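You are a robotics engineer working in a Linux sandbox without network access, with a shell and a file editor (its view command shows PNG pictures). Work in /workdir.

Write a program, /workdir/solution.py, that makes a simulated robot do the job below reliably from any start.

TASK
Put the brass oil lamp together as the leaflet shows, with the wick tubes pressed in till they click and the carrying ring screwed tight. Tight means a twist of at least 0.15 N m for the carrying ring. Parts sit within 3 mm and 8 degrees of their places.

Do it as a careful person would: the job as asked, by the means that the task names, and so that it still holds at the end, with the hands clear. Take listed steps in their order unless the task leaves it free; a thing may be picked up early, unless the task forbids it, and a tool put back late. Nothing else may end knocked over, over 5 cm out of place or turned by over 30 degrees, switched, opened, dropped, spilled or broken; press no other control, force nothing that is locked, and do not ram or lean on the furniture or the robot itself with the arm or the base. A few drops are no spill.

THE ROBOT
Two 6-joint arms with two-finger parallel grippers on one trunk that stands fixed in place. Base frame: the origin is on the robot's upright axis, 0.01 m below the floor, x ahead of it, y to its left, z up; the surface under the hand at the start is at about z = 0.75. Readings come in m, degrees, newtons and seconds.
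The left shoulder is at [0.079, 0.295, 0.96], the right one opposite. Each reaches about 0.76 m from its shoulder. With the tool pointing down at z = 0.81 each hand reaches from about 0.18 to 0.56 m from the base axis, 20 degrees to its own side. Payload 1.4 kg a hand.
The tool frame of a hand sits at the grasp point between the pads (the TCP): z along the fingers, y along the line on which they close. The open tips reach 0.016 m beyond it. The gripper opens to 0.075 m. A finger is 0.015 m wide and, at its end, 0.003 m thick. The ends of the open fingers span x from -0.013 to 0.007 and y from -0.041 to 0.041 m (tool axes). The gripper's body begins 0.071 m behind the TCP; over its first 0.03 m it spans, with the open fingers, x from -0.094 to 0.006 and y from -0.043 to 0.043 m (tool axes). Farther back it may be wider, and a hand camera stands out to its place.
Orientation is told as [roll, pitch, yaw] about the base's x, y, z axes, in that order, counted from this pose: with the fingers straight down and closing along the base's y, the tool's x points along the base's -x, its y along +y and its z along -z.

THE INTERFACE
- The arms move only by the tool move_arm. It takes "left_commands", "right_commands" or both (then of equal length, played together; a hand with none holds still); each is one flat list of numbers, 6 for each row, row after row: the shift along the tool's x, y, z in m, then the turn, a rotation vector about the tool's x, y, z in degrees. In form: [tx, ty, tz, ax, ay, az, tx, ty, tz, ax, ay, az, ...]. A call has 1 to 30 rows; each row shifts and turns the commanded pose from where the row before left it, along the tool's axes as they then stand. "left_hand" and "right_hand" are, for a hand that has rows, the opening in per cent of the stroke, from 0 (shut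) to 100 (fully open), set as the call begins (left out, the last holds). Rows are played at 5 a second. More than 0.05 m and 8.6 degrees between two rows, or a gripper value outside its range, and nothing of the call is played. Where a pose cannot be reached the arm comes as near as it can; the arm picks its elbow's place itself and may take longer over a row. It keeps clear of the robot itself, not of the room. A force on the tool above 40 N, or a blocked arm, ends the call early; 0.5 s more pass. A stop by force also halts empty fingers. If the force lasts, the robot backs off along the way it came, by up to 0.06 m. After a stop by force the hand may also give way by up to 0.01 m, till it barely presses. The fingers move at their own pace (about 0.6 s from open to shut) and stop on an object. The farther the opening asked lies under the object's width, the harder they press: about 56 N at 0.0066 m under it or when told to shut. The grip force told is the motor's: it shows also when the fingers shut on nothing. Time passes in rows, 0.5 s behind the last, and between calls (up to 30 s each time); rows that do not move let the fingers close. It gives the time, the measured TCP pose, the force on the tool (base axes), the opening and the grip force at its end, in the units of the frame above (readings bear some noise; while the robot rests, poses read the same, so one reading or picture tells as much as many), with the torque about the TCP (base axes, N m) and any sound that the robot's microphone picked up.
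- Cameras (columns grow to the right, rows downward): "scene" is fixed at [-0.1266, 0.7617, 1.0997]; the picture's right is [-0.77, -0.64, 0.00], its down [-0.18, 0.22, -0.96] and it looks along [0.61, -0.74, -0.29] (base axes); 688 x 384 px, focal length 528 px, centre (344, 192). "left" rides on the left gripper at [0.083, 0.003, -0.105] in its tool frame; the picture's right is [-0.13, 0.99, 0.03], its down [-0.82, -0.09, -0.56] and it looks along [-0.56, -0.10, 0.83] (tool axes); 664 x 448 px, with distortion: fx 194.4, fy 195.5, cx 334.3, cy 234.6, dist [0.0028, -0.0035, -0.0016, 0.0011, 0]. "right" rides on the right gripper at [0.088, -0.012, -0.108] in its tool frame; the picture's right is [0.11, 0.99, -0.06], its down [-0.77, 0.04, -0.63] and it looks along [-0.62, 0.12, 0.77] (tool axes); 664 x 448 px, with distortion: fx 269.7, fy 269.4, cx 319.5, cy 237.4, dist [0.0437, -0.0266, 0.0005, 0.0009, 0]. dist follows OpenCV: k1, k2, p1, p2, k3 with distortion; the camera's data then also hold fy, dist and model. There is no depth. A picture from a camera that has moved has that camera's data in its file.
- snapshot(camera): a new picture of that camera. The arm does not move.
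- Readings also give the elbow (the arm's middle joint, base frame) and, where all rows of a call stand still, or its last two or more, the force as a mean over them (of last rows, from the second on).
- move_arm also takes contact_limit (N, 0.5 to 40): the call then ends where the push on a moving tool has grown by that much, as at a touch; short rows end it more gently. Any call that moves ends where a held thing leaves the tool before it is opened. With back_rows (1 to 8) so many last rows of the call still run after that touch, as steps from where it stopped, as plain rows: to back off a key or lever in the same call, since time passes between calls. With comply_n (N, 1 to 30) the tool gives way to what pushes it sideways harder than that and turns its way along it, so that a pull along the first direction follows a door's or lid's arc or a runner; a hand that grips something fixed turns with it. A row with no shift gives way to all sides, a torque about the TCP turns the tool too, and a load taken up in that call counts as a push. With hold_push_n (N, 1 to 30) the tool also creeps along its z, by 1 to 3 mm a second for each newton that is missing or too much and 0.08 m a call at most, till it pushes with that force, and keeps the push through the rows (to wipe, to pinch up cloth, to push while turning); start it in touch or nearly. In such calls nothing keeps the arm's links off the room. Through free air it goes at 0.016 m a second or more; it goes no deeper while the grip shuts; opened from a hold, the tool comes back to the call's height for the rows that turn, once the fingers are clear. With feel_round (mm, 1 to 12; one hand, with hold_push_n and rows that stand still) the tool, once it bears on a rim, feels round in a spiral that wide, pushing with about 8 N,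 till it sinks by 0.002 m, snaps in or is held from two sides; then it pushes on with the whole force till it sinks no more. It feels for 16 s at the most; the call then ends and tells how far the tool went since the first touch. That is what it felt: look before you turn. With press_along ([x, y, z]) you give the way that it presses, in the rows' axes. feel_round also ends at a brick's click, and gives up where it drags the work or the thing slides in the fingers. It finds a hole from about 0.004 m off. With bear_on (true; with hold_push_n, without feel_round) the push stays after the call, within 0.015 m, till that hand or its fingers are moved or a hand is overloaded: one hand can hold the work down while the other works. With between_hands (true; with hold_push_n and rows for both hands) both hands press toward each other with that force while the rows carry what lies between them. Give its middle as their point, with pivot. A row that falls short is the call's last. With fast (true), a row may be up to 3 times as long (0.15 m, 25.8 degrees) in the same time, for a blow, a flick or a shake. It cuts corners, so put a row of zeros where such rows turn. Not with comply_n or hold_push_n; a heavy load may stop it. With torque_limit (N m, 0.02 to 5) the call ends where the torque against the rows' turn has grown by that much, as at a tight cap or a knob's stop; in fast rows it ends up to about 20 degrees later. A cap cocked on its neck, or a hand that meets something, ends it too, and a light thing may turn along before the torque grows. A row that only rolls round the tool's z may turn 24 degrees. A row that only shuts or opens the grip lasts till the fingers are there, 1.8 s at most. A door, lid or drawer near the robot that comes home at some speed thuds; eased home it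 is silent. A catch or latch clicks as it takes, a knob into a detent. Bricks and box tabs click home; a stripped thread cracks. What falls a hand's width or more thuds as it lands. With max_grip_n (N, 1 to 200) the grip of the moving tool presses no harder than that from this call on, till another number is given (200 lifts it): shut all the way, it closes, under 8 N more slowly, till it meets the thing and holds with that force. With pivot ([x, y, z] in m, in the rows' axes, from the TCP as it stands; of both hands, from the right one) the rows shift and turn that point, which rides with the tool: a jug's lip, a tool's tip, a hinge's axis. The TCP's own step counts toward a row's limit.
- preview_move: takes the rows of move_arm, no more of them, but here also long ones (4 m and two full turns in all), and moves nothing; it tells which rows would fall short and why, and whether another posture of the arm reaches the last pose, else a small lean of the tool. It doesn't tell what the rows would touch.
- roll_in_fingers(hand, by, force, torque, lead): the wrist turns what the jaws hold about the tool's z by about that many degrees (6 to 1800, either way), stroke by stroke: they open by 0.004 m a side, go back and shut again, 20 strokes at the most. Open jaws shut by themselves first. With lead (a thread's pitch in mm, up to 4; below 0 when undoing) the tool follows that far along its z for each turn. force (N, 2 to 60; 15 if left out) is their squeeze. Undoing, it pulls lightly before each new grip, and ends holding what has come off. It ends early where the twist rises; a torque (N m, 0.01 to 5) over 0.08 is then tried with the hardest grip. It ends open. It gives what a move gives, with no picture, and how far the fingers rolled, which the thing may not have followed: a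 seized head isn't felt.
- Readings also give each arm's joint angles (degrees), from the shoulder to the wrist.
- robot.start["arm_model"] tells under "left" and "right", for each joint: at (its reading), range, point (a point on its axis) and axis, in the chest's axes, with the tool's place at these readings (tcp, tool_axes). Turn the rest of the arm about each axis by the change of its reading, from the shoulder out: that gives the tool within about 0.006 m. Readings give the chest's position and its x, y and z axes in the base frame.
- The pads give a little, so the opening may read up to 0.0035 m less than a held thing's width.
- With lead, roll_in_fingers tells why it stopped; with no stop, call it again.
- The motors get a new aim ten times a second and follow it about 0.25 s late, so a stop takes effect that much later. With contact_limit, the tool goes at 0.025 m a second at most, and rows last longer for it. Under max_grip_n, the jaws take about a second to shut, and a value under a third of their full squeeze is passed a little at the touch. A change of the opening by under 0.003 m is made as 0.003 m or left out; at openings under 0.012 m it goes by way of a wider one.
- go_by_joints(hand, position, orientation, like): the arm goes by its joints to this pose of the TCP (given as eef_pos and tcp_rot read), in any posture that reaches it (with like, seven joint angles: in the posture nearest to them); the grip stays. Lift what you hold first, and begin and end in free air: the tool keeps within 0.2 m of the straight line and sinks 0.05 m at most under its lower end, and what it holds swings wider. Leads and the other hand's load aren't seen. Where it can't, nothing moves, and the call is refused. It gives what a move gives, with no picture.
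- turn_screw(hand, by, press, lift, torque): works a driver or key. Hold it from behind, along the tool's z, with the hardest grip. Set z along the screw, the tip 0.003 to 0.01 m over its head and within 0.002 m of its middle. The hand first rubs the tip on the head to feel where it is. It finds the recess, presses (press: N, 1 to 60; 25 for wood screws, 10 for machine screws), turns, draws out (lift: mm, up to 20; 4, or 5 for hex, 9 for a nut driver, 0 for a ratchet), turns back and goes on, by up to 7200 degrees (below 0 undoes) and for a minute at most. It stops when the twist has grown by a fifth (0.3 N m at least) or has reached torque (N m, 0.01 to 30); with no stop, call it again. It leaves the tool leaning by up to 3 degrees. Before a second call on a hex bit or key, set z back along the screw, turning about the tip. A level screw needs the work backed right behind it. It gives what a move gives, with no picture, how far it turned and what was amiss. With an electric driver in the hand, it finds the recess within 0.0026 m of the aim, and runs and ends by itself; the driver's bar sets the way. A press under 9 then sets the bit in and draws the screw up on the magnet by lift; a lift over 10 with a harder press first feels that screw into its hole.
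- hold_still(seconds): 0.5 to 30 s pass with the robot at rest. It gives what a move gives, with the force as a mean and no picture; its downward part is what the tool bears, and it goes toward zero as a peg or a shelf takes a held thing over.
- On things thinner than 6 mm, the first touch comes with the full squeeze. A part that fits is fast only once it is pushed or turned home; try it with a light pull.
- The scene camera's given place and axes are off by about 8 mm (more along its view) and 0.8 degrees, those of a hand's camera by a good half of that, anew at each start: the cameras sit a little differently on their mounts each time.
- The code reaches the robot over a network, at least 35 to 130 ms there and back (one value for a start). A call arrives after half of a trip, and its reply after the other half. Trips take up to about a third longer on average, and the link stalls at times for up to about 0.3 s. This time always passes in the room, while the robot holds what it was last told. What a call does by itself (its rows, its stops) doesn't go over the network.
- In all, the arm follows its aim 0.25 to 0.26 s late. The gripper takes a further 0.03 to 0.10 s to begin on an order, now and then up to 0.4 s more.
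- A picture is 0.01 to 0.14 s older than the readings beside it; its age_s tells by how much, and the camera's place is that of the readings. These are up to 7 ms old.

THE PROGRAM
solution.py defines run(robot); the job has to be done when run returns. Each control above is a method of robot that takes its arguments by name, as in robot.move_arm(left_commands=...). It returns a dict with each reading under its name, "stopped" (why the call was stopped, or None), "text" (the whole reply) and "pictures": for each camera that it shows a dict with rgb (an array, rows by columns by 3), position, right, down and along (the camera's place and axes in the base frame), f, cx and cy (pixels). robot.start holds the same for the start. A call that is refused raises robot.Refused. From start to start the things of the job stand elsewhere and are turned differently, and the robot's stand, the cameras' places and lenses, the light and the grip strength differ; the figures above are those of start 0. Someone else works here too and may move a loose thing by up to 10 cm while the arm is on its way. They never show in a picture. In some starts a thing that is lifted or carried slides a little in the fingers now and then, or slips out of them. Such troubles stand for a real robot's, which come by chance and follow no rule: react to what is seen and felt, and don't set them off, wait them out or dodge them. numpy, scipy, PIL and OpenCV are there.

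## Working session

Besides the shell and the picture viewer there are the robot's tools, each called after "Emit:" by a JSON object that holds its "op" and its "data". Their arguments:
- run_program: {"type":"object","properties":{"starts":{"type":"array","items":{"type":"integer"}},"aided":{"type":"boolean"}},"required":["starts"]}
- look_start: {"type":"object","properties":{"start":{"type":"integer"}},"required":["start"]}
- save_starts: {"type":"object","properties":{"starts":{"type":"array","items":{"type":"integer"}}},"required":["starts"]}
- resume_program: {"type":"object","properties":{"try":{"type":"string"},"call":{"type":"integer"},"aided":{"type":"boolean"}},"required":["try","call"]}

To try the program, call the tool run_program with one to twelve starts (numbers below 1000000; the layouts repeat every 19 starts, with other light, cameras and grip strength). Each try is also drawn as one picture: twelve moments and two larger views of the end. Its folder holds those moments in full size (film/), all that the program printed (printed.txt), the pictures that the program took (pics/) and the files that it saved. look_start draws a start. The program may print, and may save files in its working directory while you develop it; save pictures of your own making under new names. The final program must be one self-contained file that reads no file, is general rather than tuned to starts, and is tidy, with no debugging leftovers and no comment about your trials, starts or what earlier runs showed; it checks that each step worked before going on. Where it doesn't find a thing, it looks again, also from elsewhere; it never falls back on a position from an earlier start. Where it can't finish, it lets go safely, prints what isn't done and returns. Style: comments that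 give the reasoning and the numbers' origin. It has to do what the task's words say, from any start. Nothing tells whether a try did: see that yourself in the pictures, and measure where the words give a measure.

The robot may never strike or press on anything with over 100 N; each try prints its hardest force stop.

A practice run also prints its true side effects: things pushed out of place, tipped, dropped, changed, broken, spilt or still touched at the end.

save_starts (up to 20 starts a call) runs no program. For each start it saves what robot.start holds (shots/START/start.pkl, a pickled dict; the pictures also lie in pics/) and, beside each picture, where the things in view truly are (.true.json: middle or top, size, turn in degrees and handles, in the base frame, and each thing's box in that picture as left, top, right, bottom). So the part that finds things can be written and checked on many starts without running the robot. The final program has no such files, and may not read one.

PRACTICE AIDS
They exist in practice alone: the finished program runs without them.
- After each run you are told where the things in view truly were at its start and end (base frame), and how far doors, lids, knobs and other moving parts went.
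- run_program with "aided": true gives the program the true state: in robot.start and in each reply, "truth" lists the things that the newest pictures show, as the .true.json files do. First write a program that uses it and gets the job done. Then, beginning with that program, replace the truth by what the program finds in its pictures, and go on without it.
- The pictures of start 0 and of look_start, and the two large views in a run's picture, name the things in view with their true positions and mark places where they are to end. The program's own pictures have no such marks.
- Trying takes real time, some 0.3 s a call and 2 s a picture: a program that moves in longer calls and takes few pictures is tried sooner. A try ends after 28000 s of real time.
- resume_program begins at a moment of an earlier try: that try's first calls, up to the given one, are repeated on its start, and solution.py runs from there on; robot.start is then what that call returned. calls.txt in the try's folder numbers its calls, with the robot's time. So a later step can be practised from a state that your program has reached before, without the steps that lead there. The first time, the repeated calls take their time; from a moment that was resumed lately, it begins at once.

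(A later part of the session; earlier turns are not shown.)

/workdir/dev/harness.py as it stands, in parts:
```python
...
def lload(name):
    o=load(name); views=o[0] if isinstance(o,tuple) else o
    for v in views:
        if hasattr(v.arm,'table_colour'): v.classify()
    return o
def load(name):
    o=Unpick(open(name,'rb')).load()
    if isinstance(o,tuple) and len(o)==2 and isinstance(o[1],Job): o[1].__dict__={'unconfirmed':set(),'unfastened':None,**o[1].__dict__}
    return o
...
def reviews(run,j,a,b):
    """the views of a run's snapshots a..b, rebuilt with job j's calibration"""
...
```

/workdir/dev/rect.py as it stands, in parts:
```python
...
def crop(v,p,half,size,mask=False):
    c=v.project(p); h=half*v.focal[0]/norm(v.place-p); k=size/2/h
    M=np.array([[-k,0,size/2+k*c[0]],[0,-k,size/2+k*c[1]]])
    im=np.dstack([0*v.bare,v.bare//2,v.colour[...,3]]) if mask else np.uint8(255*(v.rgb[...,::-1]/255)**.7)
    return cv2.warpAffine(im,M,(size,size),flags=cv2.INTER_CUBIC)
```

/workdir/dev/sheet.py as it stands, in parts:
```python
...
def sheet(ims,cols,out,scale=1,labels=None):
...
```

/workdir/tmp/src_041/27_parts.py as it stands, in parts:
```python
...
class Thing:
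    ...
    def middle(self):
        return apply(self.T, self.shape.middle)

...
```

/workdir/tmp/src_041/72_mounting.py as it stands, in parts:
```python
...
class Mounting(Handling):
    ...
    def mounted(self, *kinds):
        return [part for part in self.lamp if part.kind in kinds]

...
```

Emit:
{"op": "run_program", "data": {"starts": [50,54,38,41,46,42,43,44,56,52]}}

```text
start 50: the program ran to its end; ended at 2136 s after 1306 calls; force stops 0; side effects: none; picture: runs/041_start50/film.png
truly, at the start (base frame, m): lamp foot middle [0.529, 0.039, 0.849], turned -84.0 degrees; brass baluster middle [0.67, -0.036, 0.769], turned -103.0 degrees; drip dish middle [0.563, 0.255, 0.756], turned -121.0 degrees; ribbed ball middle [0.368, 0.12, 0.757], turned 11.0 degrees; four-spout oil font middle [0.417, -0.166, 0.765], turned -7.0 degrees; font lid middle [0.58, -0.152, 0.757], turned -179.0 degrees; snuffer cap middle [0.312, 0.388, 0.76], turned 51.0 degrees; snuffer cap middle [0.487, 0.453, 0.76], turned 119.0 degrees; snuffer cap middle [0.3, 0.326, 0.76], turned 8.0 degrees; snuffer cap middle [0.361, -0.038, 0.76], turned 119.0 degrees; shade arm middle [0.726, -0.092, 0.768], turned 178.0 degrees; brass shield middle [0.443, -0.292, 0.789], turned -90.0 degrees; brass shield middle [0.502, -0.29, 0.789], turned -178.0 degrees; wick tube middle [0.506, 0.374, 0.755], turned 127.0 degrees; wick tube middle [0.599, 0.371, 0.755], turned -23.0 degrees; wick tube middle [0.35, 0.068, 0.755], turned 71.0 degrees
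truly, at the end (base frame, m): lamp foot middle [0.401, -0.159, 0.849], turned -102.0 degrees; brass baluster middle [0.401, -0.159, 0.797], turned -129.0 degrees; drip dish middle [0.402, -0.159, 0.829], turned 162.0 degrees; ribbed ball middle [0.401, -0.159, 0.85], turned 10.0 degrees; four-spout oil font middle [0.401, -0.158, 0.879], turned 19.0 degrees; font lid middle [0.401, -0.159, 0.909], turned 174.0 degrees; snuffer cap middle [0.347, -0.131, 0.916], turned 72.0 degrees; snuffer cap middle [0.429, -0.103, 0.916], turned 70.0 degrees; snuffer cap middle [0.374, -0.214, 0.916], turned 25.0 degrees; snuffer cap middle [0.457, -0.185, 0.916], turned 77.0 degrees; shade arm middle [0.401, -0.159, 0.916], turned 109.0 degrees; brass shield middle [0.37, -0.07, 0.933], turned -70.0 degrees; brass shield middle [0.433, -0.249, 0.933], turned -71.0 degrees; wick tube middle [0.429, -0.104, 0.899], turned 127.0 degrees; wick tube middle [0.347, -0.131, 0.899], turned -135.0 degrees; wick tube middle [0.456, -0.186, 0.899], turned 88.0 degrees
setback: the tube is no longer where it was
setback: the tube is no longer where it was
the lamp is put together

start 54: the program ran to its end; ended at 2209 s after 1248 calls; force stops 0; side effects: none; picture: runs/041_start54/film.png
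truly, at the start (base frame, m): lamp foot middle [0.496, -0.051, 0.849], turned -10.0 degrees; brass baluster middle [0.32, -0.087, 0.77], turned 50.0 degrees; drip dish middle [0.512, 0.196, 0.758], turned 43.0 degrees; ribbed ball middle [0.324, -0.248, 0.759], turned 114.0 degrees; four-spout oil font middle [0.453, -0.238, 0.766], turned -93.0 degrees; font lid middle [0.65, -0.15, 0.759], turned 89.0 degrees; snuffer cap middle [0.548, 0.095, 0.762], turned -105.0 degrees; snuffer cap middle [0.428, 0.304, 0.762], turned -4.0 degrees; snuffer cap middle [0.569, 0.159, 0.755], turned -122.0 degrees; snuffer cap middle [0.371, -0.025, 0.762], turned -52.0 degrees; shade arm middle [0.644, -0.358, 0.769], turned 89.0 degrees; brass shield middle [0.388, -0.38, 0.79], turned -60.0 degrees; brass shield middle [0.436, -0.347, 0.79], turned 27.0 degrees; wick tube middle [0.475, 0.118, 0.756], turned 11.0 degrees; wick tube middle [0.285, 0.131, 0.756], turned 0.0 degrees; wick tube middle [0.516, 0.081, 0.756], turned 65.0 degrees
truly, at the end (base frame, m): lamp foot middle [0.38, -0.08, 0.849], turned 3.0 degrees; brass baluster middle [0.38, -0.081, 0.797], turned -64.0 degrees; drip dish middle [0.38, -0.08, 0.829], turned -2.0 degrees; ribbed ball middle [0.38, -0.08, 0.85], turned 99.0 degrees; four-spout oil font middle [0.38, -0.08, 0.879], turned -58.0 degrees; font lid middle [0.38, -0.08, 0.908], turned 107.0 degrees; snuffer cap middle [0.367, -0.138, 0.915], turned -133.0 degrees; snuffer cap middle [0.394, -0.021, 0.915], turned -49.0 degrees; snuffer cap middle [0.321, -0.067, 0.915], turned -111.0 degrees; snuffer cap middle [0.438, -0.094, 0.915], turned -111.0 degrees; shade arm middle [0.38, -0.08, 0.915], turned 122.0 degrees; brass shield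 middle [0.331, -0.001, 0.932], turned -58.0 degrees; brass shield middle [0.429, -0.16, 0.932], turned 119.0 degrees; wick tube middle [0.367, -0.139, 0.899], turned 151.0 degrees; wick tube middle [0.439, -0.094, 0.899], turned 103.0 degrees; wick tube middle [0.322, -0.066, 0.899], turned 90.0 degrees
setback: the ball is no longer where it was
the lamp is put together

start 38: the program ran to its end; ended at 1591 s after 907 calls; force stops 0; side effects: none; picture: runs/041_start38/film.png
truly, at the start (base frame, m): lamp foot middle [0.554, 0.048, 0.853], turned -158.0 degrees; brass baluster middle [0.279, 0.345, 0.772], turned 50.0 degrees; drip dish middle [0.586, 0.191, 0.76], turned -63.0 degrees; ribbed ball middle [0.494, -0.131, 0.761], turned 19.0 degrees; four-spout oil font middle [0.391, -0.046, 0.768], turned 2.0 degrees; font lid middle [0.416, 0.102, 0.761], turned 131.0 degrees; snuffer cap middle [0.382, 0.313, 0.779], turned 157.0 degrees; snuffer cap middle [0.458, 0.282, 0.763], turned 122.0 degrees; snuffer cap middle [0.468, 0.142, 0.763], turned -43.0 degrees; snuffer cap middle [0.264, 0.268, 0.763], turned -4.0 degrees; shade arm middle [0.587, -0.116, 0.771], turned -131.0 degrees; brass shield middle [0.442, -0.346, 0.793], turned -165.0 degrees; brass shield middle [0.5, -0.336, 0.793], turned -171.0 degrees; wick tube middle [0.459, 0.32, 0.758], turned 0.0 degrees; wick tube middle [0.537, 0.332, 0.758], turned 144.0 degrees; wick tube middle [0.446, 0.465, 0.758], turned 26.0 degrees
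truly, at the end (base frame, m): lamp foot middle [0.372, -0.127, 0.853], turned 167.0 degrees; brass baluster middle [0.373, -0.127, 0.8], turned 66.0 degrees; drip dish middle [0.372, -0.127, 0.833], turned -132.0 degrees; ribbed ball middle [0.372, -0.127, 0.854], turned 20.0 degrees; four-spout oil font middle [0.372, -0.127, 0.884], turned 21.0 degrees; font lid middle [0.416, 0.102, 0.761], turned 131.0 degrees; snuffer cap middle [0.382, 0.313, 0.779], turned 157.0 degrees; snuffer cap middle [0.46, 0.221, 0.763], turned 135.0 degrees; snuffer cap middle [0.468, 0.142, 0.763], turned -43.0 degrees; snuffer cap middle [0.264, 0.268, 0.763], turned -4.0 degrees; shade arm middle [0.587, -0.116, 0.771], turned -131.0 degrees; brass shield middle [0.442, -0.346, 0.793], turned -165.0 degrees; brass shield middle [0.5, -0.336, 0.793], turned -171.0 degrees; wick tube middle [0.312, -0.103, 0.902], turned 56.0 degrees; wick tube middle [0.347, -0.183, 0.904], turned 110.0 degrees; wick tube middle [0.398, -0.071, 0.904], turned 93.0 degrees
setback: the tube does not click
setback: the tube does not click
setback: the tube does not click
setback: the tube does not click
setback: the tube does not click
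setback: the tube does not click
setback: the tube does not click
given up, since the tube does not click; not done: fastening the tube, cap, cap, cap, cap, lid, arm, ring, shield, shield

start 41: the program ran to its end; ended at 2649 s after 1562 calls; force stops 0; side effects: none; picture: runs/041_start41/film.png
truly, at the start (base frame, m): lamp foot middle [0.538, -0.064, 0.846], turned -79.0 degrees; brass baluster middle [0.585, 0.253, 0.767], turned 116.0 degrees; drip dish middle [0.567, 0.097, 0.754], turned -102.0 degrees; ribbed ball middle [0.577, -0.185, 0.755], turned -34.0 degrees; four-spout oil font middle [0.402, -0.254, 0.763], turned -171.0 degrees; font lid middle [0.339, 0.205, 0.755], turned 155.0 degrees; snuffer cap middle [0.532, 0.127, 0.772], turned 1.0 degrees; snuffer cap middle [0.586, 0.095, 0.763], turned -36.0 degrees; snuffer cap middle [0.423, 0.09, 0.758], turned -10.0 degrees; snuffer cap middle [0.492, 0.151, 0.758], turned 145.0 degrees; shade arm middle [0.733, -0.365, 0.765], turned 50.0 degrees; brass shield middle [0.44, -0.395, 0.787], turned 9.0 degrees; brass shield middle [0.497, -0.379, 0.787], turned -164.0 degrees; wick tube middle [0.603, 0.185, 0.753], turned -176.0 degrees; wick tube middle [0.406, -0.028, 0.753], turned 1.0 degrees; wick tube middle [0.321, -0.089, 0.753], turned -58.0 degrees
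truly, at the end (base frame, m): lamp foot middle [0.382, -0.07, 0.846], turned -83.0 degrees; brass baluster middle [0.381, -0.07, 0.794], turned 110.0 degrees; drip dish middle [0.382, -0.07, 0.827], turned -131.0 degrees; ribbed ball middle [0.382, -0.07, 0.847], turned 39.0 degrees; four-spout oil font middle [0.382, -0.07, 0.876], turned -146.0 degrees; font lid middle [0.381, -0.071, 0.906], turned 143.0 degrees; snuffer cap middle [0.394, -0.01, 0.913], turned -61.0 degrees; snuffer cap middle [0.441, -0.082, 0.913], turned -77.0 degrees; snuffer cap middle [0.37, -0.13, 0.913], turned -1.0 degrees; snuffer cap middle [0.322, -0.059, 0.913], turned 118.0 degrees; shade arm middle [0.381, -0.07, 0.913], turned 123.0 degrees; brass shield middle [0.33, 0.009, 0.93], turned 123.0 degrees; brass shield middle [0.432, -0.149, 0.93], turned -58.0 degrees; wick tube middle [0.322, -0.059, 0.896], turned 62.0 degrees; wick tube middle [0.37, -0.13, 0.896], turned -81.0 degrees; wick tube middle [0.442, -0.082, 0.896], turned 153.0 degrees
setback: the right arm was stopped: stopped in row 6 (right hand): the held thing left the tool; the commanded pose is now the measured one
setback: the lid is not put in
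the lamp is put together

start 46: the program ran to its end; ended at 2232 s after 1385 calls; force stops 0; side effects: none; picture: runs/041_start46/film.png
truly, at the start (base frame, m): lamp foot middle [0.483, 0.058, 0.842], turned -72.0 degrees; brass baluster middle [0.352, 0.04, 0.763], turned -22.0 degrees; drip dish middle [0.541, 0.262, 0.751], turned -173.0 degrees; ribbed ball middle [0.65, 0.182, 0.752], turned 68.0 degrees; four-spout oil font middle [0.469, -0.112, 0.76], turned 12.0 degrees; font lid middle [0.606, 0.099, 0.752], turned 25.0 degrees; snuffer cap middle [0.47, 0.227, 0.755], turned -150.0 degrees; snuffer cap middle [0.347, 0.125, 0.755], turned -133.0 degrees; snuffer cap middle [0.346, 0.288, 0.755], turned 111.0 degrees; snuffer cap middle [0.52, 0.397, 0.755], turned -46.0 degrees; shade arm middle [0.671, -0.093, 0.762], turned 123.0 degrees; brass shield middle [0.425, -0.314, 0.783], turned -39.0 degrees; brass shield middle [0.475, -0.345, 0.783], turned 147.0 degrees; wick tube middle [0.603, 0.358, 0.749], turned 12.0 degrees; wick tube middle [0.39, 0.485, 0.749], turned 166.0 degrees; wick tube middle [0.567, 0.377, 0.749], turned -101.0 degrees
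truly, at the end (base frame, m): lamp foot middle [0.402, -0.069, 0.842], turned -88.0 degrees; brass baluster middle [0.402, -0.069, 0.791], turned 21.0 degrees; drip dish middle [0.402, -0.069, 0.823], turned 127.0 degrees; ribbed ball middle [0.402, -0.069, 0.843], turned 51.0 degrees; four-spout oil font middle [0.402, -0.069, 0.872], turned 28.0 degrees; font lid middle [0.402, -0.069, 0.901], turned -24.0 degrees; snuffer cap middle [0.419, -0.011, 0.908], turned 156.0 degrees; snuffer cap middle [0.46, -0.087, 0.908], turned -163.0 degrees; snuffer cap middle [0.344, -0.052, 0.908], turned 6.0 degrees; snuffer cap middle [0.384, -0.126, 0.908], turned -113.0 degrees; shade arm middle [0.402, -0.069, 0.908], turned 119.0 degrees; brass shield middle [0.447, -0.151, 0.925], turned -62.0 degrees; brass shield middle [0.357, 0.012, 0.925], turned 119.0 degrees; wick tube middle [0.344, -0.051, 0.892], turned 35.0 degrees; wick tube middle [0.384, -0.127, 0.892], turned 140.0 degrees; wick tube middle [0.459, -0.087, 0.892], turned 108.0 degrees
setback: the tube does not click
setback: the arm does not go in
setback: the arm does not go in
setback: there is no way to get hold of the shield
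the lamp is put together

start 42: the program ran to its end; ended at 3687 s after 2193 calls; force stops 0; side effects: lamp yoke on the floor; picture: runs/041_start42/film.png
truly, at the start (base frame, m): lamp foot middle [0.465, -0.083, 0.843], turned -93.0 degrees; brass baluster middle [0.488, -0.259, 0.766], turned 137.0 degrees; drip dish middle [0.547, 0.022, 0.754], turned -84.0 degrees; ribbed ball middle [0.679, -0.272, 0.755], turned -167.0 degrees; four-spout oil font middle [0.33, -0.323, 0.762], turned -86.0 degrees; font lid middle [0.297, -0.147, 0.755], turned 65.0 degrees; snuffer cap middle [0.661, 0.132, 0.758], turned 100.0 degrees; snuffer cap middle [0.618, -0.053, 0.758], turned 120.0 degrees; snuffer cap middle [0.534, 0.169, 0.758], turned -136.0 degrees; snuffer cap middle [0.571, 0.322, 0.758], turned 106.0 degrees; shade arm middle [0.644, -0.311, 0.765], turned -27.0 degrees; brass shield middle [0.325, -0.456, 0.785], turned 146.0 degrees; brass shield middle [0.372, -0.487, 0.785], turned 146.0 degrees; wick tube middle [0.575, 0.156, 0.752], turned 9.0 degrees; wick tube middle [0.653, 0.081, 0.752], turned 19.0 degrees; wick tube middle [0.574, 0.207, 0.752], turned -84.0 degrees
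truly, at the end (base frame, m): lamp foot middle [0.363, -0.059, 0.843], turned -86.0 degrees; brass baluster middle [0.364, -0.058, 0.793], turned -113.0 degrees; drip dish middle [0.364, -0.059, 0.824], turned -113.0 degrees; ribbed ball middle [0.364, -0.059, 0.844], turned -130.0 degrees; four-spout oil font middle [0.364, -0.059, 0.872], turned 36.0 degrees; font lid middle [0.363, -0.059, 0.901], turned 67.0 degrees; snuffer cap middle [0.355, -0.116, 0.907], turned 59.0 degrees; snuffer cap middle [0.305, -0.049, 0.907], turned 164.0 degrees; snuffer cap middle [0.422, -0.067, 0.907], turned -154.0 degrees; snuffer cap middle [0.373, 0.0, 0.907], turned 72.0 degrees; shade arm middle [0.336, 0.127, 0.013], turned -160.0 degrees; brass shield middle [0.325, -0.456, 0.785], turned 146.0 degrees; brass shield middle [0.372, -0.487, 0.785], turned 146.0 degrees; wick tube middle [0.373, -0.001, 0.891], turned 31.0 degrees; wick tube middle [0.306, -0.05, 0.891], turned -108.0 degrees; wick tube middle [0.355, -0.117, 0.891], turned 169.0 degrees
setback: the right arm was stopped: stopped in row 5 (right hand): the held thing left the tool; the commanded pose is now the measured one
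setback: the right arm was stopped: stopped in row 6 (right hand): the held thing left the tool; the commanded pose is now the measured one
setback: the arm is no longer where it was
setback: the tube cannot be put in as it is held
setback: the tube cannot be put in as it is held
setback: the tube cannot be put in as it is held
setback: the tube is not put in
setback: the tube is no longer where it was
setback: the right arm was stopped: stopped in row 9 (right hand): the held thing left the tool; the commanded pose is now the measured one
setback: the cap is not put in
setback: no arm is to be found
setback: no arm is to be found
setback: no arm is to be found
setback: no arm is to be found
setback: no arm is to be found
setback: no arm is to be found
setback: no arm is to be found
given up, since no arm is to be found; not done: arm, ring, shield, shield

start 43: the program ran to its end; ended at 673 s after 359 calls; force stops 0; side effects: lamp baluster is still touched; picture: runs/041_start43/film.png
truly, at the start (base frame, m): lamp foot middle [0.406, -0.049, 0.842], turned -167.0 degrees; brass baluster middle [0.299, -0.223, 0.766], turned -139.0 degrees; drip dish middle [0.58, 0.012, 0.754], turned -154.0 degrees; ribbed ball middle [0.655, 0.163, 0.755], turned -43.0 degrees; four-spout oil font middle [0.395, -0.191, 0.762], turned -80.0 degrees; font lid middle [0.648, -0.135, 0.755], turned -18.0 degrees; snuffer cap middle [0.348, 0.186, 0.758], turned 173.0 degrees; snuffer cap middle [0.538, 0.417, 0.758], turned -170.0 degrees; snuffer cap middle [0.425, 0.425, 0.758], turned 47.0 degrees; snuffer cap middle [0.365, 0.252, 0.758], turned 105.0 degrees; shade arm middle [0.532, -0.082, 0.765], turned 95.0 degrees; brass shield middle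 [0.375, -0.307, 0.785], turned -178.0 degrees; brass shield middle [0.43, -0.304, 0.785], turned -178.0 degrees; wick tube middle [0.35, 0.379, 0.753], turned -158.0 degrees; wick tube middle [0.455, 0.05, 0.753], turned 14.0 degrees; wick tube middle [0.335, 0.313, 0.753], turned -136.0 degrees
truly, at the end (base frame, m): lamp foot middle [0.373, -0.055, 0.842], turned -176.0 degrees; brass baluster middle [0.291, -0.229, 0.829], turned -130.0 degrees; drip dish middle [0.58, 0.012, 0.754], turned -154.0 degrees; ribbed ball middle [0.655, 0.163, 0.755], turned -43.0 degrees; four-spout oil font middle [0.395, -0.191, 0.762], turned -80.0 degrees; font lid middle [0.648, -0.135, 0.755], turned -18.0 degrees; snuffer cap middle [0.348, 0.186, 0.758], turned 173.0 degrees; snuffer cap middle [0.538, 0.417, 0.758], turned -170.0 degrees; snuffer cap middle [0.425, 0.425, 0.758], turned 47.0 degrees; snuffer cap middle [0.365, 0.252, 0.758], turned 105.0 degrees; shade arm middle [0.532, -0.082, 0.765], turned 95.0 degrees; brass shield middle [0.375, -0.307, 0.785], turned -178.0 degrees; brass shield middle [0.43, -0.304, 0.785], turned -178.0 degrees; wick tube middle [0.35, 0.379, 0.753], turned -158.0 degrees; wick tube middle [0.455, 0.05, 0.753], turned 14.0 degrees; wick tube middle [0.335, 0.313, 0.753], turned -136.0 degrees
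setback: the baluster has jammed
setback: a straight move is out of the left arm's reach
setback: the baluster cannot be put in as it is held
setback: the baluster is not put in
setback: the left arm was stopped: out of reach
setback: the left arm was stopped: out of reach
setback: the left arm was stopped: out of reach
setback: the left arm was stopped: out of reach
setback: the left arm was stopped: out of reach
setback: the left arm was stopped: out of reach
given up, since the left arm was stopped: out of reach; not done: baluster, dish, ball, font, tube, tube, tube, tube, cap, cap, cap, cap, lid, arm, ring, shield, shield

start 44: the program ran to its end; ended at 2219 s after 1309 calls; force stops 0; side effects: none; picture: runs/041_start44/film.png
truly, at the start (base frame, m): lamp foot middle [0.446, 0.036, 0.845], turned -105.0 degrees; brass baluster middle [0.323, -0.151, 0.77], turned -37.0 degrees; drip dish middle [0.532, 0.213, 0.757], turned -83.0 degrees; ribbed ball middle [0.299, 0.049, 0.758], turned -32.0 degrees; four-spout oil font middle [0.422, -0.186, 0.766], turned 84.0 degrees; font lid middle [0.618, 0.003, 0.758], turned -151.0 degrees; snuffer cap middle [0.293, 0.314, 0.761], turned 168.0 degrees; snuffer cap middle [0.537, 0.419, 0.761], turned -98.0 degrees; snuffer cap middle [0.639, 0.156, 0.761], turned 168.0 degrees; snuffer cap middle [0.678, 0.108, 0.761], turned 178.0 degrees; shade arm middle [0.622, -0.366, 0.768], turned 110.0 degrees; brass shield middle [0.434, -0.306, 0.788], turned -152.0 degrees; brass shield middle [0.487, -0.286, 0.788], turned -62.0 degrees; wick tube middle [0.305, 0.396, 0.756], turned -37.0 degrees; wick tube middle [0.517, 0.353, 0.756], turned -74.0 degrees; wick tube middle [0.318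, -0.009, 0.756], turned -49.0 degrees
truly, at the end (base frame, m): lamp foot middle [0.401, -0.072, 0.845], turned -132.0 degrees; brass baluster middle [0.401, -0.073, 0.796], turned -19.0 degrees; drip dish middle [0.401, -0.072, 0.826], turned -129.0 degrees; ribbed ball middle [0.401, -0.072, 0.846], turned -70.0 degrees; four-spout oil font middle [0.4, -0.073, 0.874], turned 118.0 degrees; font lid middle [0.4, -0.072, 0.902], turned -154.0 degrees; snuffer cap middle [0.417, -0.016, 0.909], turned -135.0 degrees; snuffer cap middle [0.455, -0.089, 0.909], turned -160.0 degrees; snuffer cap middle [0.384, -0.128, 0.909], turned 136.0 degrees; snuffer cap middle [0.345, -0.056, 0.909], turned 154.0 degrees; shade arm middle [0.401, -0.073, 0.909], turned 118.0 degrees; brass shield middle [0.359, 0.007, 0.925], turned -63.0 degrees; brass shield middle [0.442, -0.152, 0.925], turned -62.0 degrees; wick tube middle [0.456, -0.089, 0.893], turned 98.0 degrees; wick tube middle [0.417, -0.017, 0.893], turned 140.0 degrees; wick tube middle [0.345, -0.056, 0.893], turned 72.0 degrees
setback: a straight move is out of the left arm's reach
setback: the tube cannot be put in as it is held
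setback: the tube cannot be put in as it is held
setback: the tube is not put in
setback: the shield does not go in
the lamp is put together

start 56: the program ran to its end; ended at 2049 s after 1238 calls; force stops 0; side effects: none; picture: runs/041_start56/film.png
truly, at the start (base frame, m): lamp foot middle [0.462, 0.01, 0.85], turned -97.0 degrees; brass baluster middle [0.513, 0.124, 0.771], turned 0.0 degrees; drip dish middle [0.504, 0.226, 0.759], turned -69.0 degrees; ribbed ball middle [0.325, 0.041, 0.76], turned 178.0 degrees; four-spout oil font middle [0.375, -0.174, 0.768], turned 6.0 degrees; font lid middle [0.478, 0.315, 0.76], turned 48.0 degrees; snuffer cap middle [0.52, 0.213, 0.767], turned -86.0 degrees; snuffer cap middle [0.642, 0.128, 0.763], turned -67.0 degrees; snuffer cap middle [0.604, 0.256, 0.763], turned 41.0 degrees; snuffer cap middle [0.267, 0.156, 0.763], turned 58.0 degrees; shade arm middle [0.532, -0.157, 0.77], turned -94.0 degrees; brass shield middle [0.405, -0.368, 0.791], turned -46.0 degrees; brass shield middle [0.451, -0.333, 0.791], turned -144.0 degrees; wick tube middle [0.426, 0.263, 0.757], turned 81.0 degrees; wick tube middle [0.44, 0.115, 0.757], turned -48.0 degrees; wick tube middle [0.599, 0.201, 0.757], turned -101.0 degrees
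truly, at the end (base frame, m): lamp foot middle [0.361, -0.146, 0.85], turned -132.0 degrees; brass baluster middle [0.361, -0.146, 0.798], turned -58.0 degrees; drip dish middle [0.361, -0.146, 0.83], turned -174.0 degrees; ribbed ball middle [0.361, -0.146, 0.85], turned -127.0 degrees; four-spout oil font middle [0.361, -0.146, 0.879], turned 117.0 degrees; font lid middle [0.361, -0.146, 0.908], turned -12.0 degrees; snuffer cap middle [0.38, -0.089, 0.915], turned 8.0 degrees; snuffer cap middle [0.303, -0.128, 0.915], turned -116.0 degrees; snuffer cap middle [0.343, -0.203, 0.915], turned -10.0 degrees; snuffer cap middle [0.417, -0.165, 0.915], turned 8.0 degrees; shade arm middle [0.36, -0.146, 0.915], turned -63.0 degrees; brass shield middle [0.319, -0.063, 0.932], turned -64.0 degrees; brass shield middle [0.402, -0.229, 0.932], turned -63.0 degrees; wick tube middle [0.379, -0.089, 0.899], turned 132.0 degrees; wick tube middle [0.418, -0.165, 0.899], turned 147.0 degrees; wick tube middle [0.304, -0.128, 0.899], turned 73.0 degrees
setback: the tube is no longer where it was
the lamp is put together

start 52: the program ran to its end; ended at 2349 s after 1401 calls; force stops 0; side effects: none; picture: runs/041_start52/film.png
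truly, at the start (base frame, m): lamp foot middle [0.466, 0.017, 0.84], turned -89.0 degrees; brass baluster middle [0.597, 0.005, 0.76], turned -157.0 degrees; drip dish middle [0.487, 0.241, 0.748], turned -67.0 degrees; ribbed ball middle [0.437, 0.335, 0.749], turned -149.0 degrees; four-spout oil font middle [0.427, -0.194, 0.756], turned 113.0 degrees; font lid middle [0.317, -0.083, 0.749], turned -123.0 degrees; snuffer cap middle [0.33, 0.478, 0.751], turned -128.0 degrees; snuffer cap middle [0.496, 0.152, 0.751], turned -135.0 degrees; snuffer cap middle [0.522, 0.303, 0.745], turned -9.0 degrees; snuffer cap middle [0.431, 0.165, 0.751], turned 158.0 degrees; shade arm middle [0.709, -0.063, 0.759], turned -145.0 degrees; brass shield middle [0.497, -0.319, 0.78], turned -173.0 degrees; brass shield middle [0.556, -0.313, 0.78], turned -77.0 degrees; wick tube middle [0.502, 0.346, 0.746], turned 131.0 degrees; wick tube middle [0.205, 0.234, 0.746], turned 176.0 degrees; wick tube middle [0.354, 0.08, 0.746], turned 175.0 degrees
truly, at the end (base frame, m): lamp foot middle [0.383, -0.06, 0.84], turned -87.0 degrees; brass baluster middle [0.383, -0.06, 0.788], turned -163.0 degrees; drip dish middle [0.382, -0.06, 0.82], turned -129.0 degrees; ribbed ball middle [0.383, -0.06, 0.841], turned -156.0 degrees; four-spout oil font middle [0.383, -0.06, 0.87], turned 121.0 degrees; font lid middle [0.383, -0.06, 0.9], turned -124.0 degrees; snuffer cap middle [0.398, 0.0, 0.907], turned 143.0 degrees; snuffer cap middle [0.368, -0.12, 0.907], turned -173.0 degrees; snuffer cap middle [0.323, -0.046, 0.907], turned 113.0 degrees; snuffer cap middle [0.442, -0.075, 0.907], turned 145.0 degrees; shade arm middle [0.383, -0.06, 0.907], turned -58.0 degrees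; brass shield middle [0.332, 0.019, 0.924], turned 122.0 degrees; brass shield middle [0.433, -0.14, 0.924], turned -59.0 degrees; wick tube middle [0.397, -0.001, 0.89], turned 59.0 degrees; wick tube middle [0.324, -0.046, 0.89], turned 178.0 degrees; wick tube middle [0.442, -0.075, 0.89], turned -110.0 degrees
setback: the tube is no longer where it was
the lamp is put together
```

```bash
cd /workdir; grep -nE "press |opening |bearing|pushed|SETBACK|heard|seated tube" runs/041_start38/log.txt | cut -d: -f2- | cut -c1-170 | head -75
```

```text
497 883s    seated tube 0.57 0.83 [ 0.2  0.6  1.2 -0. ]
497 883s press right 0.002997562326981188 10.0 [23. 30. 79. 61. 89. -5.]
507 903s   opening 0.0076
508 904s   bearing [-0.   0.   1.  10.1 -1.  -2.5] [0.9 0.2 4.9]
509 908s     move_arm {'heard': 'snap'}
509 908s   pushed 14 [ 0.2 -0.4  0.5 12.  -1.1 -4. ] [-0.3 -0.8  1.1] 0.0076
563 982s    seated tube 0.54 0.78 [0.1 0.1 1.2 0.1]
563 982s press right 0.0017466536475404105 10.0 [35. 29. 80. 60. 91.  7.]
573 1002s   opening 0.0074
574 1003s   bearing [ 0.6  0.8  1.8 10.7  1.3 -2.5] [0.  0.9 5.4]
575 1007s     move_arm {'heard': 'snap'}
575 1007s   pushed 14 [ 0.3  0.3  0.2 10.2  5.2 -3. ] [0.  0.2 2.6] 0.0074
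627 1082s    seated tube 0.39 0.76 [-0.6 -0.5  1.6 -0.3]
627 1082s press right 0.0018479054426694095 10.0 [ 20.  11. 105.  54.  91.   8.]
634 1099s   opening 0.0071
635 1100s   bearing [ 0.8 -1.2  2.8  2.6  0.5 -2.4] [ 0.9 -1.7  5.8]
636 1104s   pushed 14 [-0.2 -1.5  0.9  4.7  7.8 -3.7] [ 1.3 -0.1  2.5] 0.0074
637 1108s     move_arm {'heard': 'snap'}
637 1108s   pushed 22 [ 0.1 -1.8 -0.2  6.   9.2 -5.3] [1.3 0.1 2.6] 0.0074
681 1175s    seated tube 0.29 0.92 [-0.6 -1.2  0.3 -0.1]
681 1175s press right 0.002722842301808107 10.0 [ 37.  11. 105.  54.  91.   9.]
690 1193s   opening 0.009
691 1195s   bearing [ 0.1  0.9  3.9 12.3  3.5 -1.2] [1.7 0.4 7.4]
692 1199s   pushed 14 [-1.5 -0.1  2.5 10.5  9.8 -3.3] [ 0.  -0.6  2.4] 0.009
693 1203s   pushed 22 [-2.4 -0.9  2.3  9.1 14.9 -3.8] [-0.9 -0.1  3. ] 0.009
694 1207s   pushed 30 [-2.3 -1.   2.2 10.5 13.8 -2.8] [-0.7 -0.2  3.5] 0.009
695 1210s   pushed 38 [-2.1 -1.1  2.3 12.5 12.8 -4.3] [-0.2  0.9  3. ] 0.009
695 1210s SETBACK the tube does not click 
711 1234s    seated tube 0.21 0.89 [ 0.4 -0.8  0.4 -0. ]
711 1234s press right 0.0028461704224348227 10.0 [ 37.  11. 104.  54.  91.   9.]
717 1246s   opening 0.009
718 1247s   bearing [-1.   1.1  4.   0.8 -4.7  2. ] [-0.3  0.1  5.6]
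719 1251s   pushed 14 [-2.1  0.1  2.8 -3.4  1.4  2.7] [-1.3 -0.3  0.4] 0.009
720 1255s   pushed 22 [-3.8 -0.5  2.  -5.7  7.4  3.3] [-0.4  0.1  4.4] 0.009
721 1259s   pushed 30 [-3.7 -0.3  1.9 -5.   6.5  3.5] [-1.   0.   2.5] 0.009
722 1263s   pushed 38 [-3.8  0.2  2.1 -2.6  5.3  5. ] [-1.1 -0.4  2.6] 0.009
722 1263s SETBACK the tube does not click 
738 1287s    seated tube 0.13 0.48 [-1.5 -0.8  0.3  0. ]
747 1299s    seated tube 0.2 0.74 [ 0.  -1.1 -0.4 -0. ]
747 1299s press right 0.0030016884565126477 10.0 [ 37.  11. 104.  54.  91.   9.]
752 1308s   opening 0.008
753 1311s   bearing [  4.5   1.4   3.9  14.7 -16.4  -5.7] [-0.2  0.5  7.5]
754 1314s   pushed 14 [  4.9   1.5   4.4  15.7 -19.6  -6.5] [0.  0.1 3.1] 0.0071
755 1318s   pushed 22 [  5.    1.3   4.5  16.7 -19.6  -6.9] [1.3 0.3 3.1] 0.0071
756 1322s   pushed 30 [  5.1   1.3   4.6  17.  -21.1  -7.1] [1.  1.6 3.1] 0.0071
757 1326s   pushed 38 [  5.1   1.5   4.5  18.2 -21.9  -6.9] [1.7 0.5 4. ] 0.0071
757 1326s SETBACK the tube does not click 
773 1350s    seated tube 0.07 0.08 [ 0.8  0.2 -0.5 -0.1]
782 1362s    seated tube 0.22 0.61 [-1.5 -1.3 -0.   0.1]
782 1362s press right 0.0030342097823512085 10.0 [ 37.  11. 104.  54.  91.   9.]
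788 1373s   opening 0.0085
789 1375s   bearing [ 0.1 -0.5  3.4  5.5  2.3 -2.7] [ 0.3 -0.5  5.5]
790 1379s   pushed 14 [ 0.6 -0.9  3.8  8.   2.  -5.6] [-1.1 -0.3  3.4] 0.0085
791 1383s   pushed 22 [ 0.7 -1.1  3.9  9.2  0.6 -5.9] [-0.7  0.1  2.6] 0.0085
792 1386s   pushed 30 [ 0.9 -1.2  3.8 11.1  0.3 -7.2] [0.5 0.8 2.5] 0.0085
793 1390s   pushed 38 [ 1.  -1.   3.9 13.1 -1.8 -7. ] [0.9 0.8 3.6] 0.0085
793 1390s SETBACK the tube does not click 
809 1414s    seated tube 0.08 0.11 [ 0.4  0.4  0.1 -0. ]
818 1427s    seated tube 0.24 0.59 [-2.3 -1.6 -0.4  0.1]
818 1427s press right 0.003152398364712074 10.0 [ 37.  12. 104.  54.  91.   9.]
825 1438s   opening 0.0069
826 1440s   bearing [  2.2  -0.4   4.3   7.7 -13.   -3.3] [2.3 1.3 6.2]
827 1444s   pushed 14 [  2.5  -0.9   4.5   8.7 -12.   -5.2] [ 0.  -0.5  3.3] 0.0069
828 1448s   pushed 22 [  2.6  -1.2   4.4   8.7 -12.4  -6.6] [1.1 0.5 2.7] 0.0069
829 1452s   pushed 30 [  2.8  -1.6   4.3   7.8 -13.7  -7.1] [1.1 0.8 1.9] 0.0069
830 1455s   pushed 38 [  2.8  -1.9   4.4   6.3 -14.3  -7.3] [0.7 1.7 2.4] 0.0069
830 1455s SETBACK the tube does not click 
846 1479s    seated tube 0.13 0.57 [-0.6 -1.2 -1.4 -0. ]
855 1491s    seated tube 0.21 0.78 [-0.3 -0.6 -0.5 -0.2]
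855 1491s press right 0.0030283459925932884 10.0 [ 37.  11. 104.  54.  91.   9.]
861 1502s   opening 0.0085
862 1504s   bearing [ 0.7  0.1  3.7  8.7 -1.1 -4.3] [0.2 0.8 6.3]
863 1507s   pushed 14 [ 1.3 -0.1  4.2 11.9 -2.5 -6.3] [-0.3 -0.2  2.8] 0.0087
864 1511s   pushed 22 [ 1.5  0.   4.1 12.9 -3.8 -7. ] [1.4 1.  3.3] 0.0087
865 1515s   pushed 30 [ 1.9 -0.2  4.  13.7 -5.  -7.8] [0.1 0.8 3.1] 0.0087
```

View /workdir/runs/041_start38/film.png

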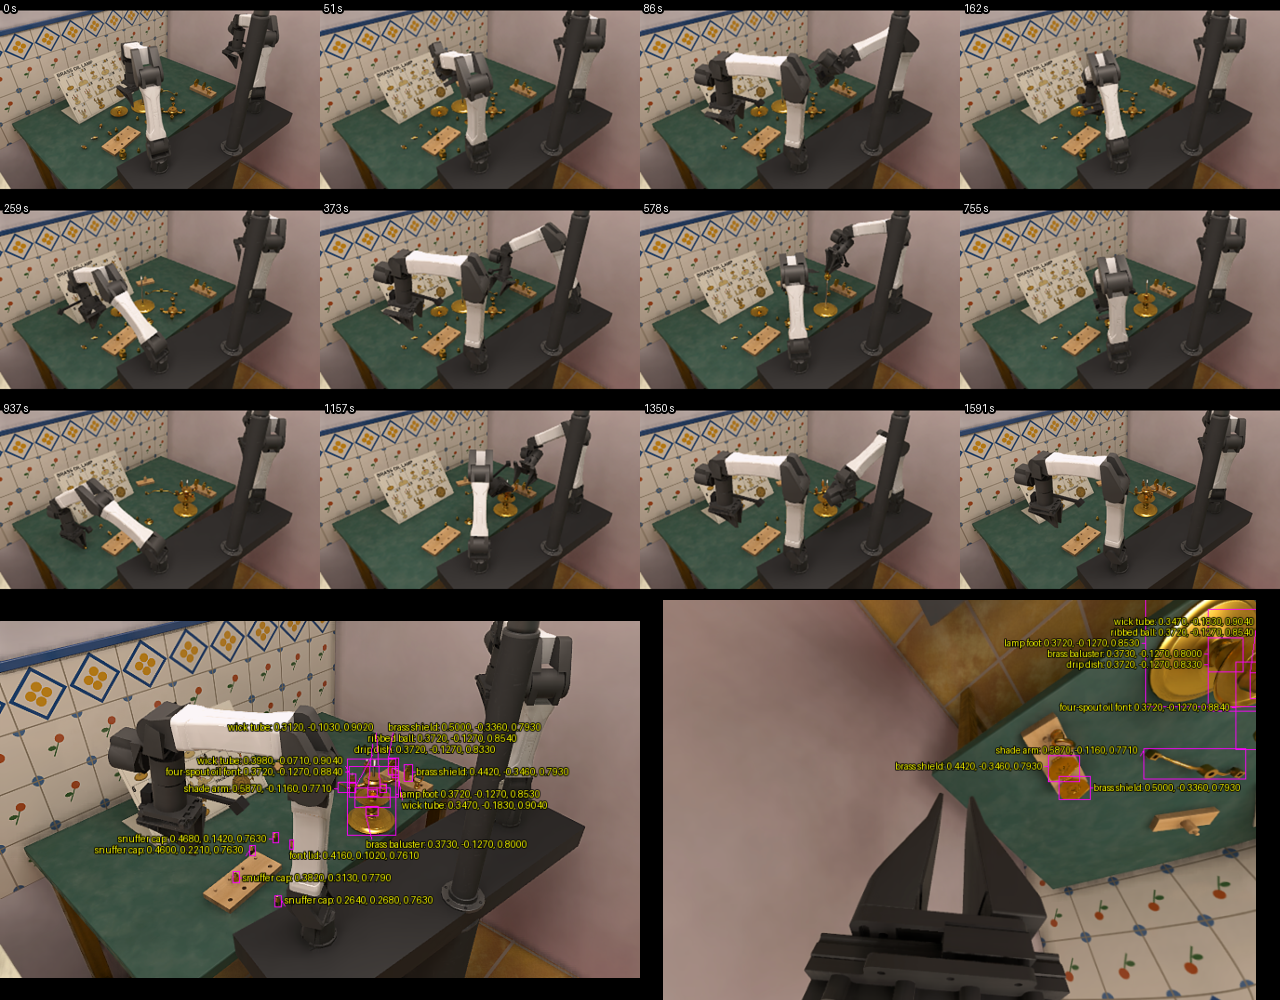

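```bash
cd /workdir && awk '$1>=645 && $1<=682' runs/041_start38/log.txt | cut -c1-190; ls runs/041_start38/ | grep -E "^d_0(6[5-9]|7[0-4])" | xargs; cat dev/rect.py | head -70
```

```text
647 1125s refit tube [ 0.3  0.6 -0.1] [0.41 0.37]
647 1125s plan tube [0.452 0.319 0.756] 86 ('left', 4.83, (0, 0, 15.5), -46, array([ 0.31 , -0.114,  0.885]), 0)
650 1133s refit tube [ 0.1 -0.1  0.3] [0.41 0.33 0.31]
654 1139s   arrived [0.1 0.4 1.2] [ -0.1   0.1 -39.4]
656 1142s   closed 0.0156 [ 0.   0.3  1.1 -5.2 -7.1 -0.6]
659 1150s mass 0.03963127073786979
664 1157s measure [-0.7 -0.3 -0.5 15.3 -8.2 -0.2] lamp [  0.7  -0.8   0.4 -43.4] [0.49 0.35] [0.56 0.55]
667 1161s measure [-0.   0.1  0.2  3.5 -2.6  0.2] lamp [-0.2  0.1  0.1  4.9] [0.59 0.38] [0.6  0.56]
673 1169s trimmed [ -0.2  -0.3   2.9  16.8 -26.5  -7.8]
674 1171s entered [-1.2  0.7 -5.4 27.1 -9.3 -7.5] [-1.3  1.5  2.4]
676 1171s measure [ 0.9  0.6 -0.6 -5.7 10.5 -1.2] lamp [ -0.6   0.1  -0.2 -35.6] [0.47 0.35] [0.58 0.51]
677 1172s lowered 0.0 [ -0.   -0.7   3.6 -10.5  -0.1   2.8] [-3.   0.9  0.4] 0.0156
681 1175s    seated tube 0.29 0.92 [-0.6 -1.2  0.3 -0.1]
681 1175s press right 0.002722842301808107 10.0 [ 37.  11. 105.  54.  91.   9.]
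d_0664_m_tube.pkl d_0667_m_tube.pkl d_0676_m_tube.pkl d_0711_cf_tube.pkl d_0738_cf_tube.pkl
from harness import *; from sheet import sheet
def rect(v,O,U,W,ur,wr,res=0.2,step=10,gamma=1.,lines=True,polys=()):
    """picture v on the plane O+u*U+w*W (mm ranges), w upward"""
    u=np.arange(ur[0],ur[1],res); w=np.arange(wr[1],wr[0],-res)
    P=O+u[None,:,None]*U*MM+w[:,None,None]*W*MM
    px=v.project(P).astype(np.float32)
    im=cv2.remap(v.rgb[...,::-1],px[...,0],px[...,1],cv2.INTER_CUBIC)
    im=np.uint8(255*(im/255.)**gamma); o=im.copy()
    for k in range(int(np.ceil(ur[0]/step))*step,int(ur[1])+1,step):
        x=int(round((k-ur[0])/res)); cv2.line(o,(x,0),(x,len(w) if lines else 8),(255,255,0) if k else (0,0,255),1)
    for k in range(int(np.ceil(wr[0]/step))*step,int(wr[1])+1,step):
        y=int(round((wr[1]-k)/res)); cv2.line(o,(0,y),(len(u) if lines else 8,y),(255,255,0) if k else (0,0,255),1)
    im=cv2.addWeighted(im,.65,o,.35,0)
    for k in range(int(np.ceil(ur[0]/step))*step,int(ur[1])+1,step): cv2.putText(im,str(k),(int((k-ur[0])/res)+1,10),0,.33,(255,0,255),1)
    for k in range(int(np.ceil(wr[0]/step))*step,int(wr[1])+1,step): cv2.putText(im,str(k),(0,int((wr[1]-k)/res)-1),0,.33,(255,0,255),1)
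    for p in polys:
        p=np.array(p,float); cv2.polylines(im,[np.int32(np.c_[(p[:,0]-ur[0])/res,(wr[1]-p[:,1])/res]*16)],False,(255,0,255),1,cv2.LINE_AA,4)
    return im
def side(v,p,ur,wr,res,**k):
    d=p-v.place; return rect(v,p,unit(np.cross(d,Z)),Z,ur,wr,res,**k)
def overlay(v,things,size=470,pad=1.25,gamma=.7,centre=None,half=None):
    c=v.project(things[0].middle if centre is None else centre); px=v.project(apply(things[0].T,things[0].shape.corners))
    if centre is None: c=(px.min(0)+px.max(0))/2
    h=half*v.focal[0]/norm(v.place-centre) if half else max(12,min(330,np.ptp(px,axis=0).max()/2*pad)); k=size/2/h
    M=np.array([[-k,0,size/2+k*c[0]],[0,-k,size/2+k*c[1]]])
    im=cv2.warpAffine(v.rgb[...,::-1],M,(size,size),flags=cv2.INTER_CUBIC); im=np.uint8(255*(im/255.)**gamma)
    for t in things:
        o=Outline(v,t,[(x.body,x.T) for x in things],1,centre)
        for p,out in zip(o.pixels@M[:,:2].T+M[:,2],o.outer): cv2.circle(im,tuple(np.int32(p*16)),10,(255,0,255) if out else (255,255,0),-1,cv2.LINE_AA,4)
    return im
def draw(v,things,k=1.4,mask=False):
    im=cv2.resize(v.rgb[...,::-1] if not mask else np.dstack([v.colour[...,0]//2,v.bare//3,v.colour[...,3]]),None,fx=k,fy=k,interpolation=cv2.INTER_CUBIC)
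    for t in things:
        for p in Outline(v,t,[(x.shape,x.T) for x in things],1).pixels: cv2.circle(im,tuple(np.int32(((p+.5)*k-.5)*16)),8,(255,255,0),-1,cv2.LINE_AA,4)
    return im[::-1,::-1]
def show(views,things,size=300,**k):
    pad=max(1.3,.028/things[0].shape.radius)
    sheet([overlay(v,things,size,pad,**k) for v in views],len(views),'show_%04d_%s.png'%(P[0].n if P[0] else 0,things[0].kind))
sol.show=show
def crop(v,p,half,size,mask=False):
    c=v.project(p); h=half*v.focal[0]/norm(v.place-p); k=size/2/h
    M=np.array([[-k,0,size/2+k*c[0]],[0,-k,size/2+k*c[1]]])
    im=np.dstack([0*v.bare,v.bare//2,v.colour[...,3]]) if mask else np.uint8(255*(v.rgb[...,::-1]/255)**.7)
    return cv2.warpAffine(im,M,(size,size),flags=cv2.INTER_CUBIC)
```

```bash
cd /workdir/dev && python - <<'EOF'
from rect import *
R='/workdir/runs/041_start38/'
j=load(R+'ck_setback1.pkl')[1]
t=j.lamp[-1]; print(t.middle, [p.middle.round(4) for p in j.mounted('tube')], j.lamp[0].T[:3,3])
ims=[]
for n in('0667','0676'):
    views,arm,lamp,parts,focus,start=lload(R+f'd_{n}_m_tube.pkl'); ims+=[crop(v,t.middle,.03,300) for v in views]
vs=reviews('041_start38',j,680,747)
print([v.n for v in vs])
ims+=[crop(v,t.middle,.03,300) for v in vs][:11]
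sheet(ims,5,'/workdir/tmp/s.png')
EOF
```

```text
[ 0.3116 -0.1101  0.9017] [array([ 0.4295, -0.1464,  0.9013]), array([ 0.3887, -0.0693,  0.9014]), array([ 0.3524, -0.1872,  0.9016]), array([ 0.3116, -0.1101,  0.9017])] [ 0.37   -0.1283  0.75  ]
[680, 681, 702, 705, 708, 711, 729, 732, 735, 738, 741, 744, 747]
```

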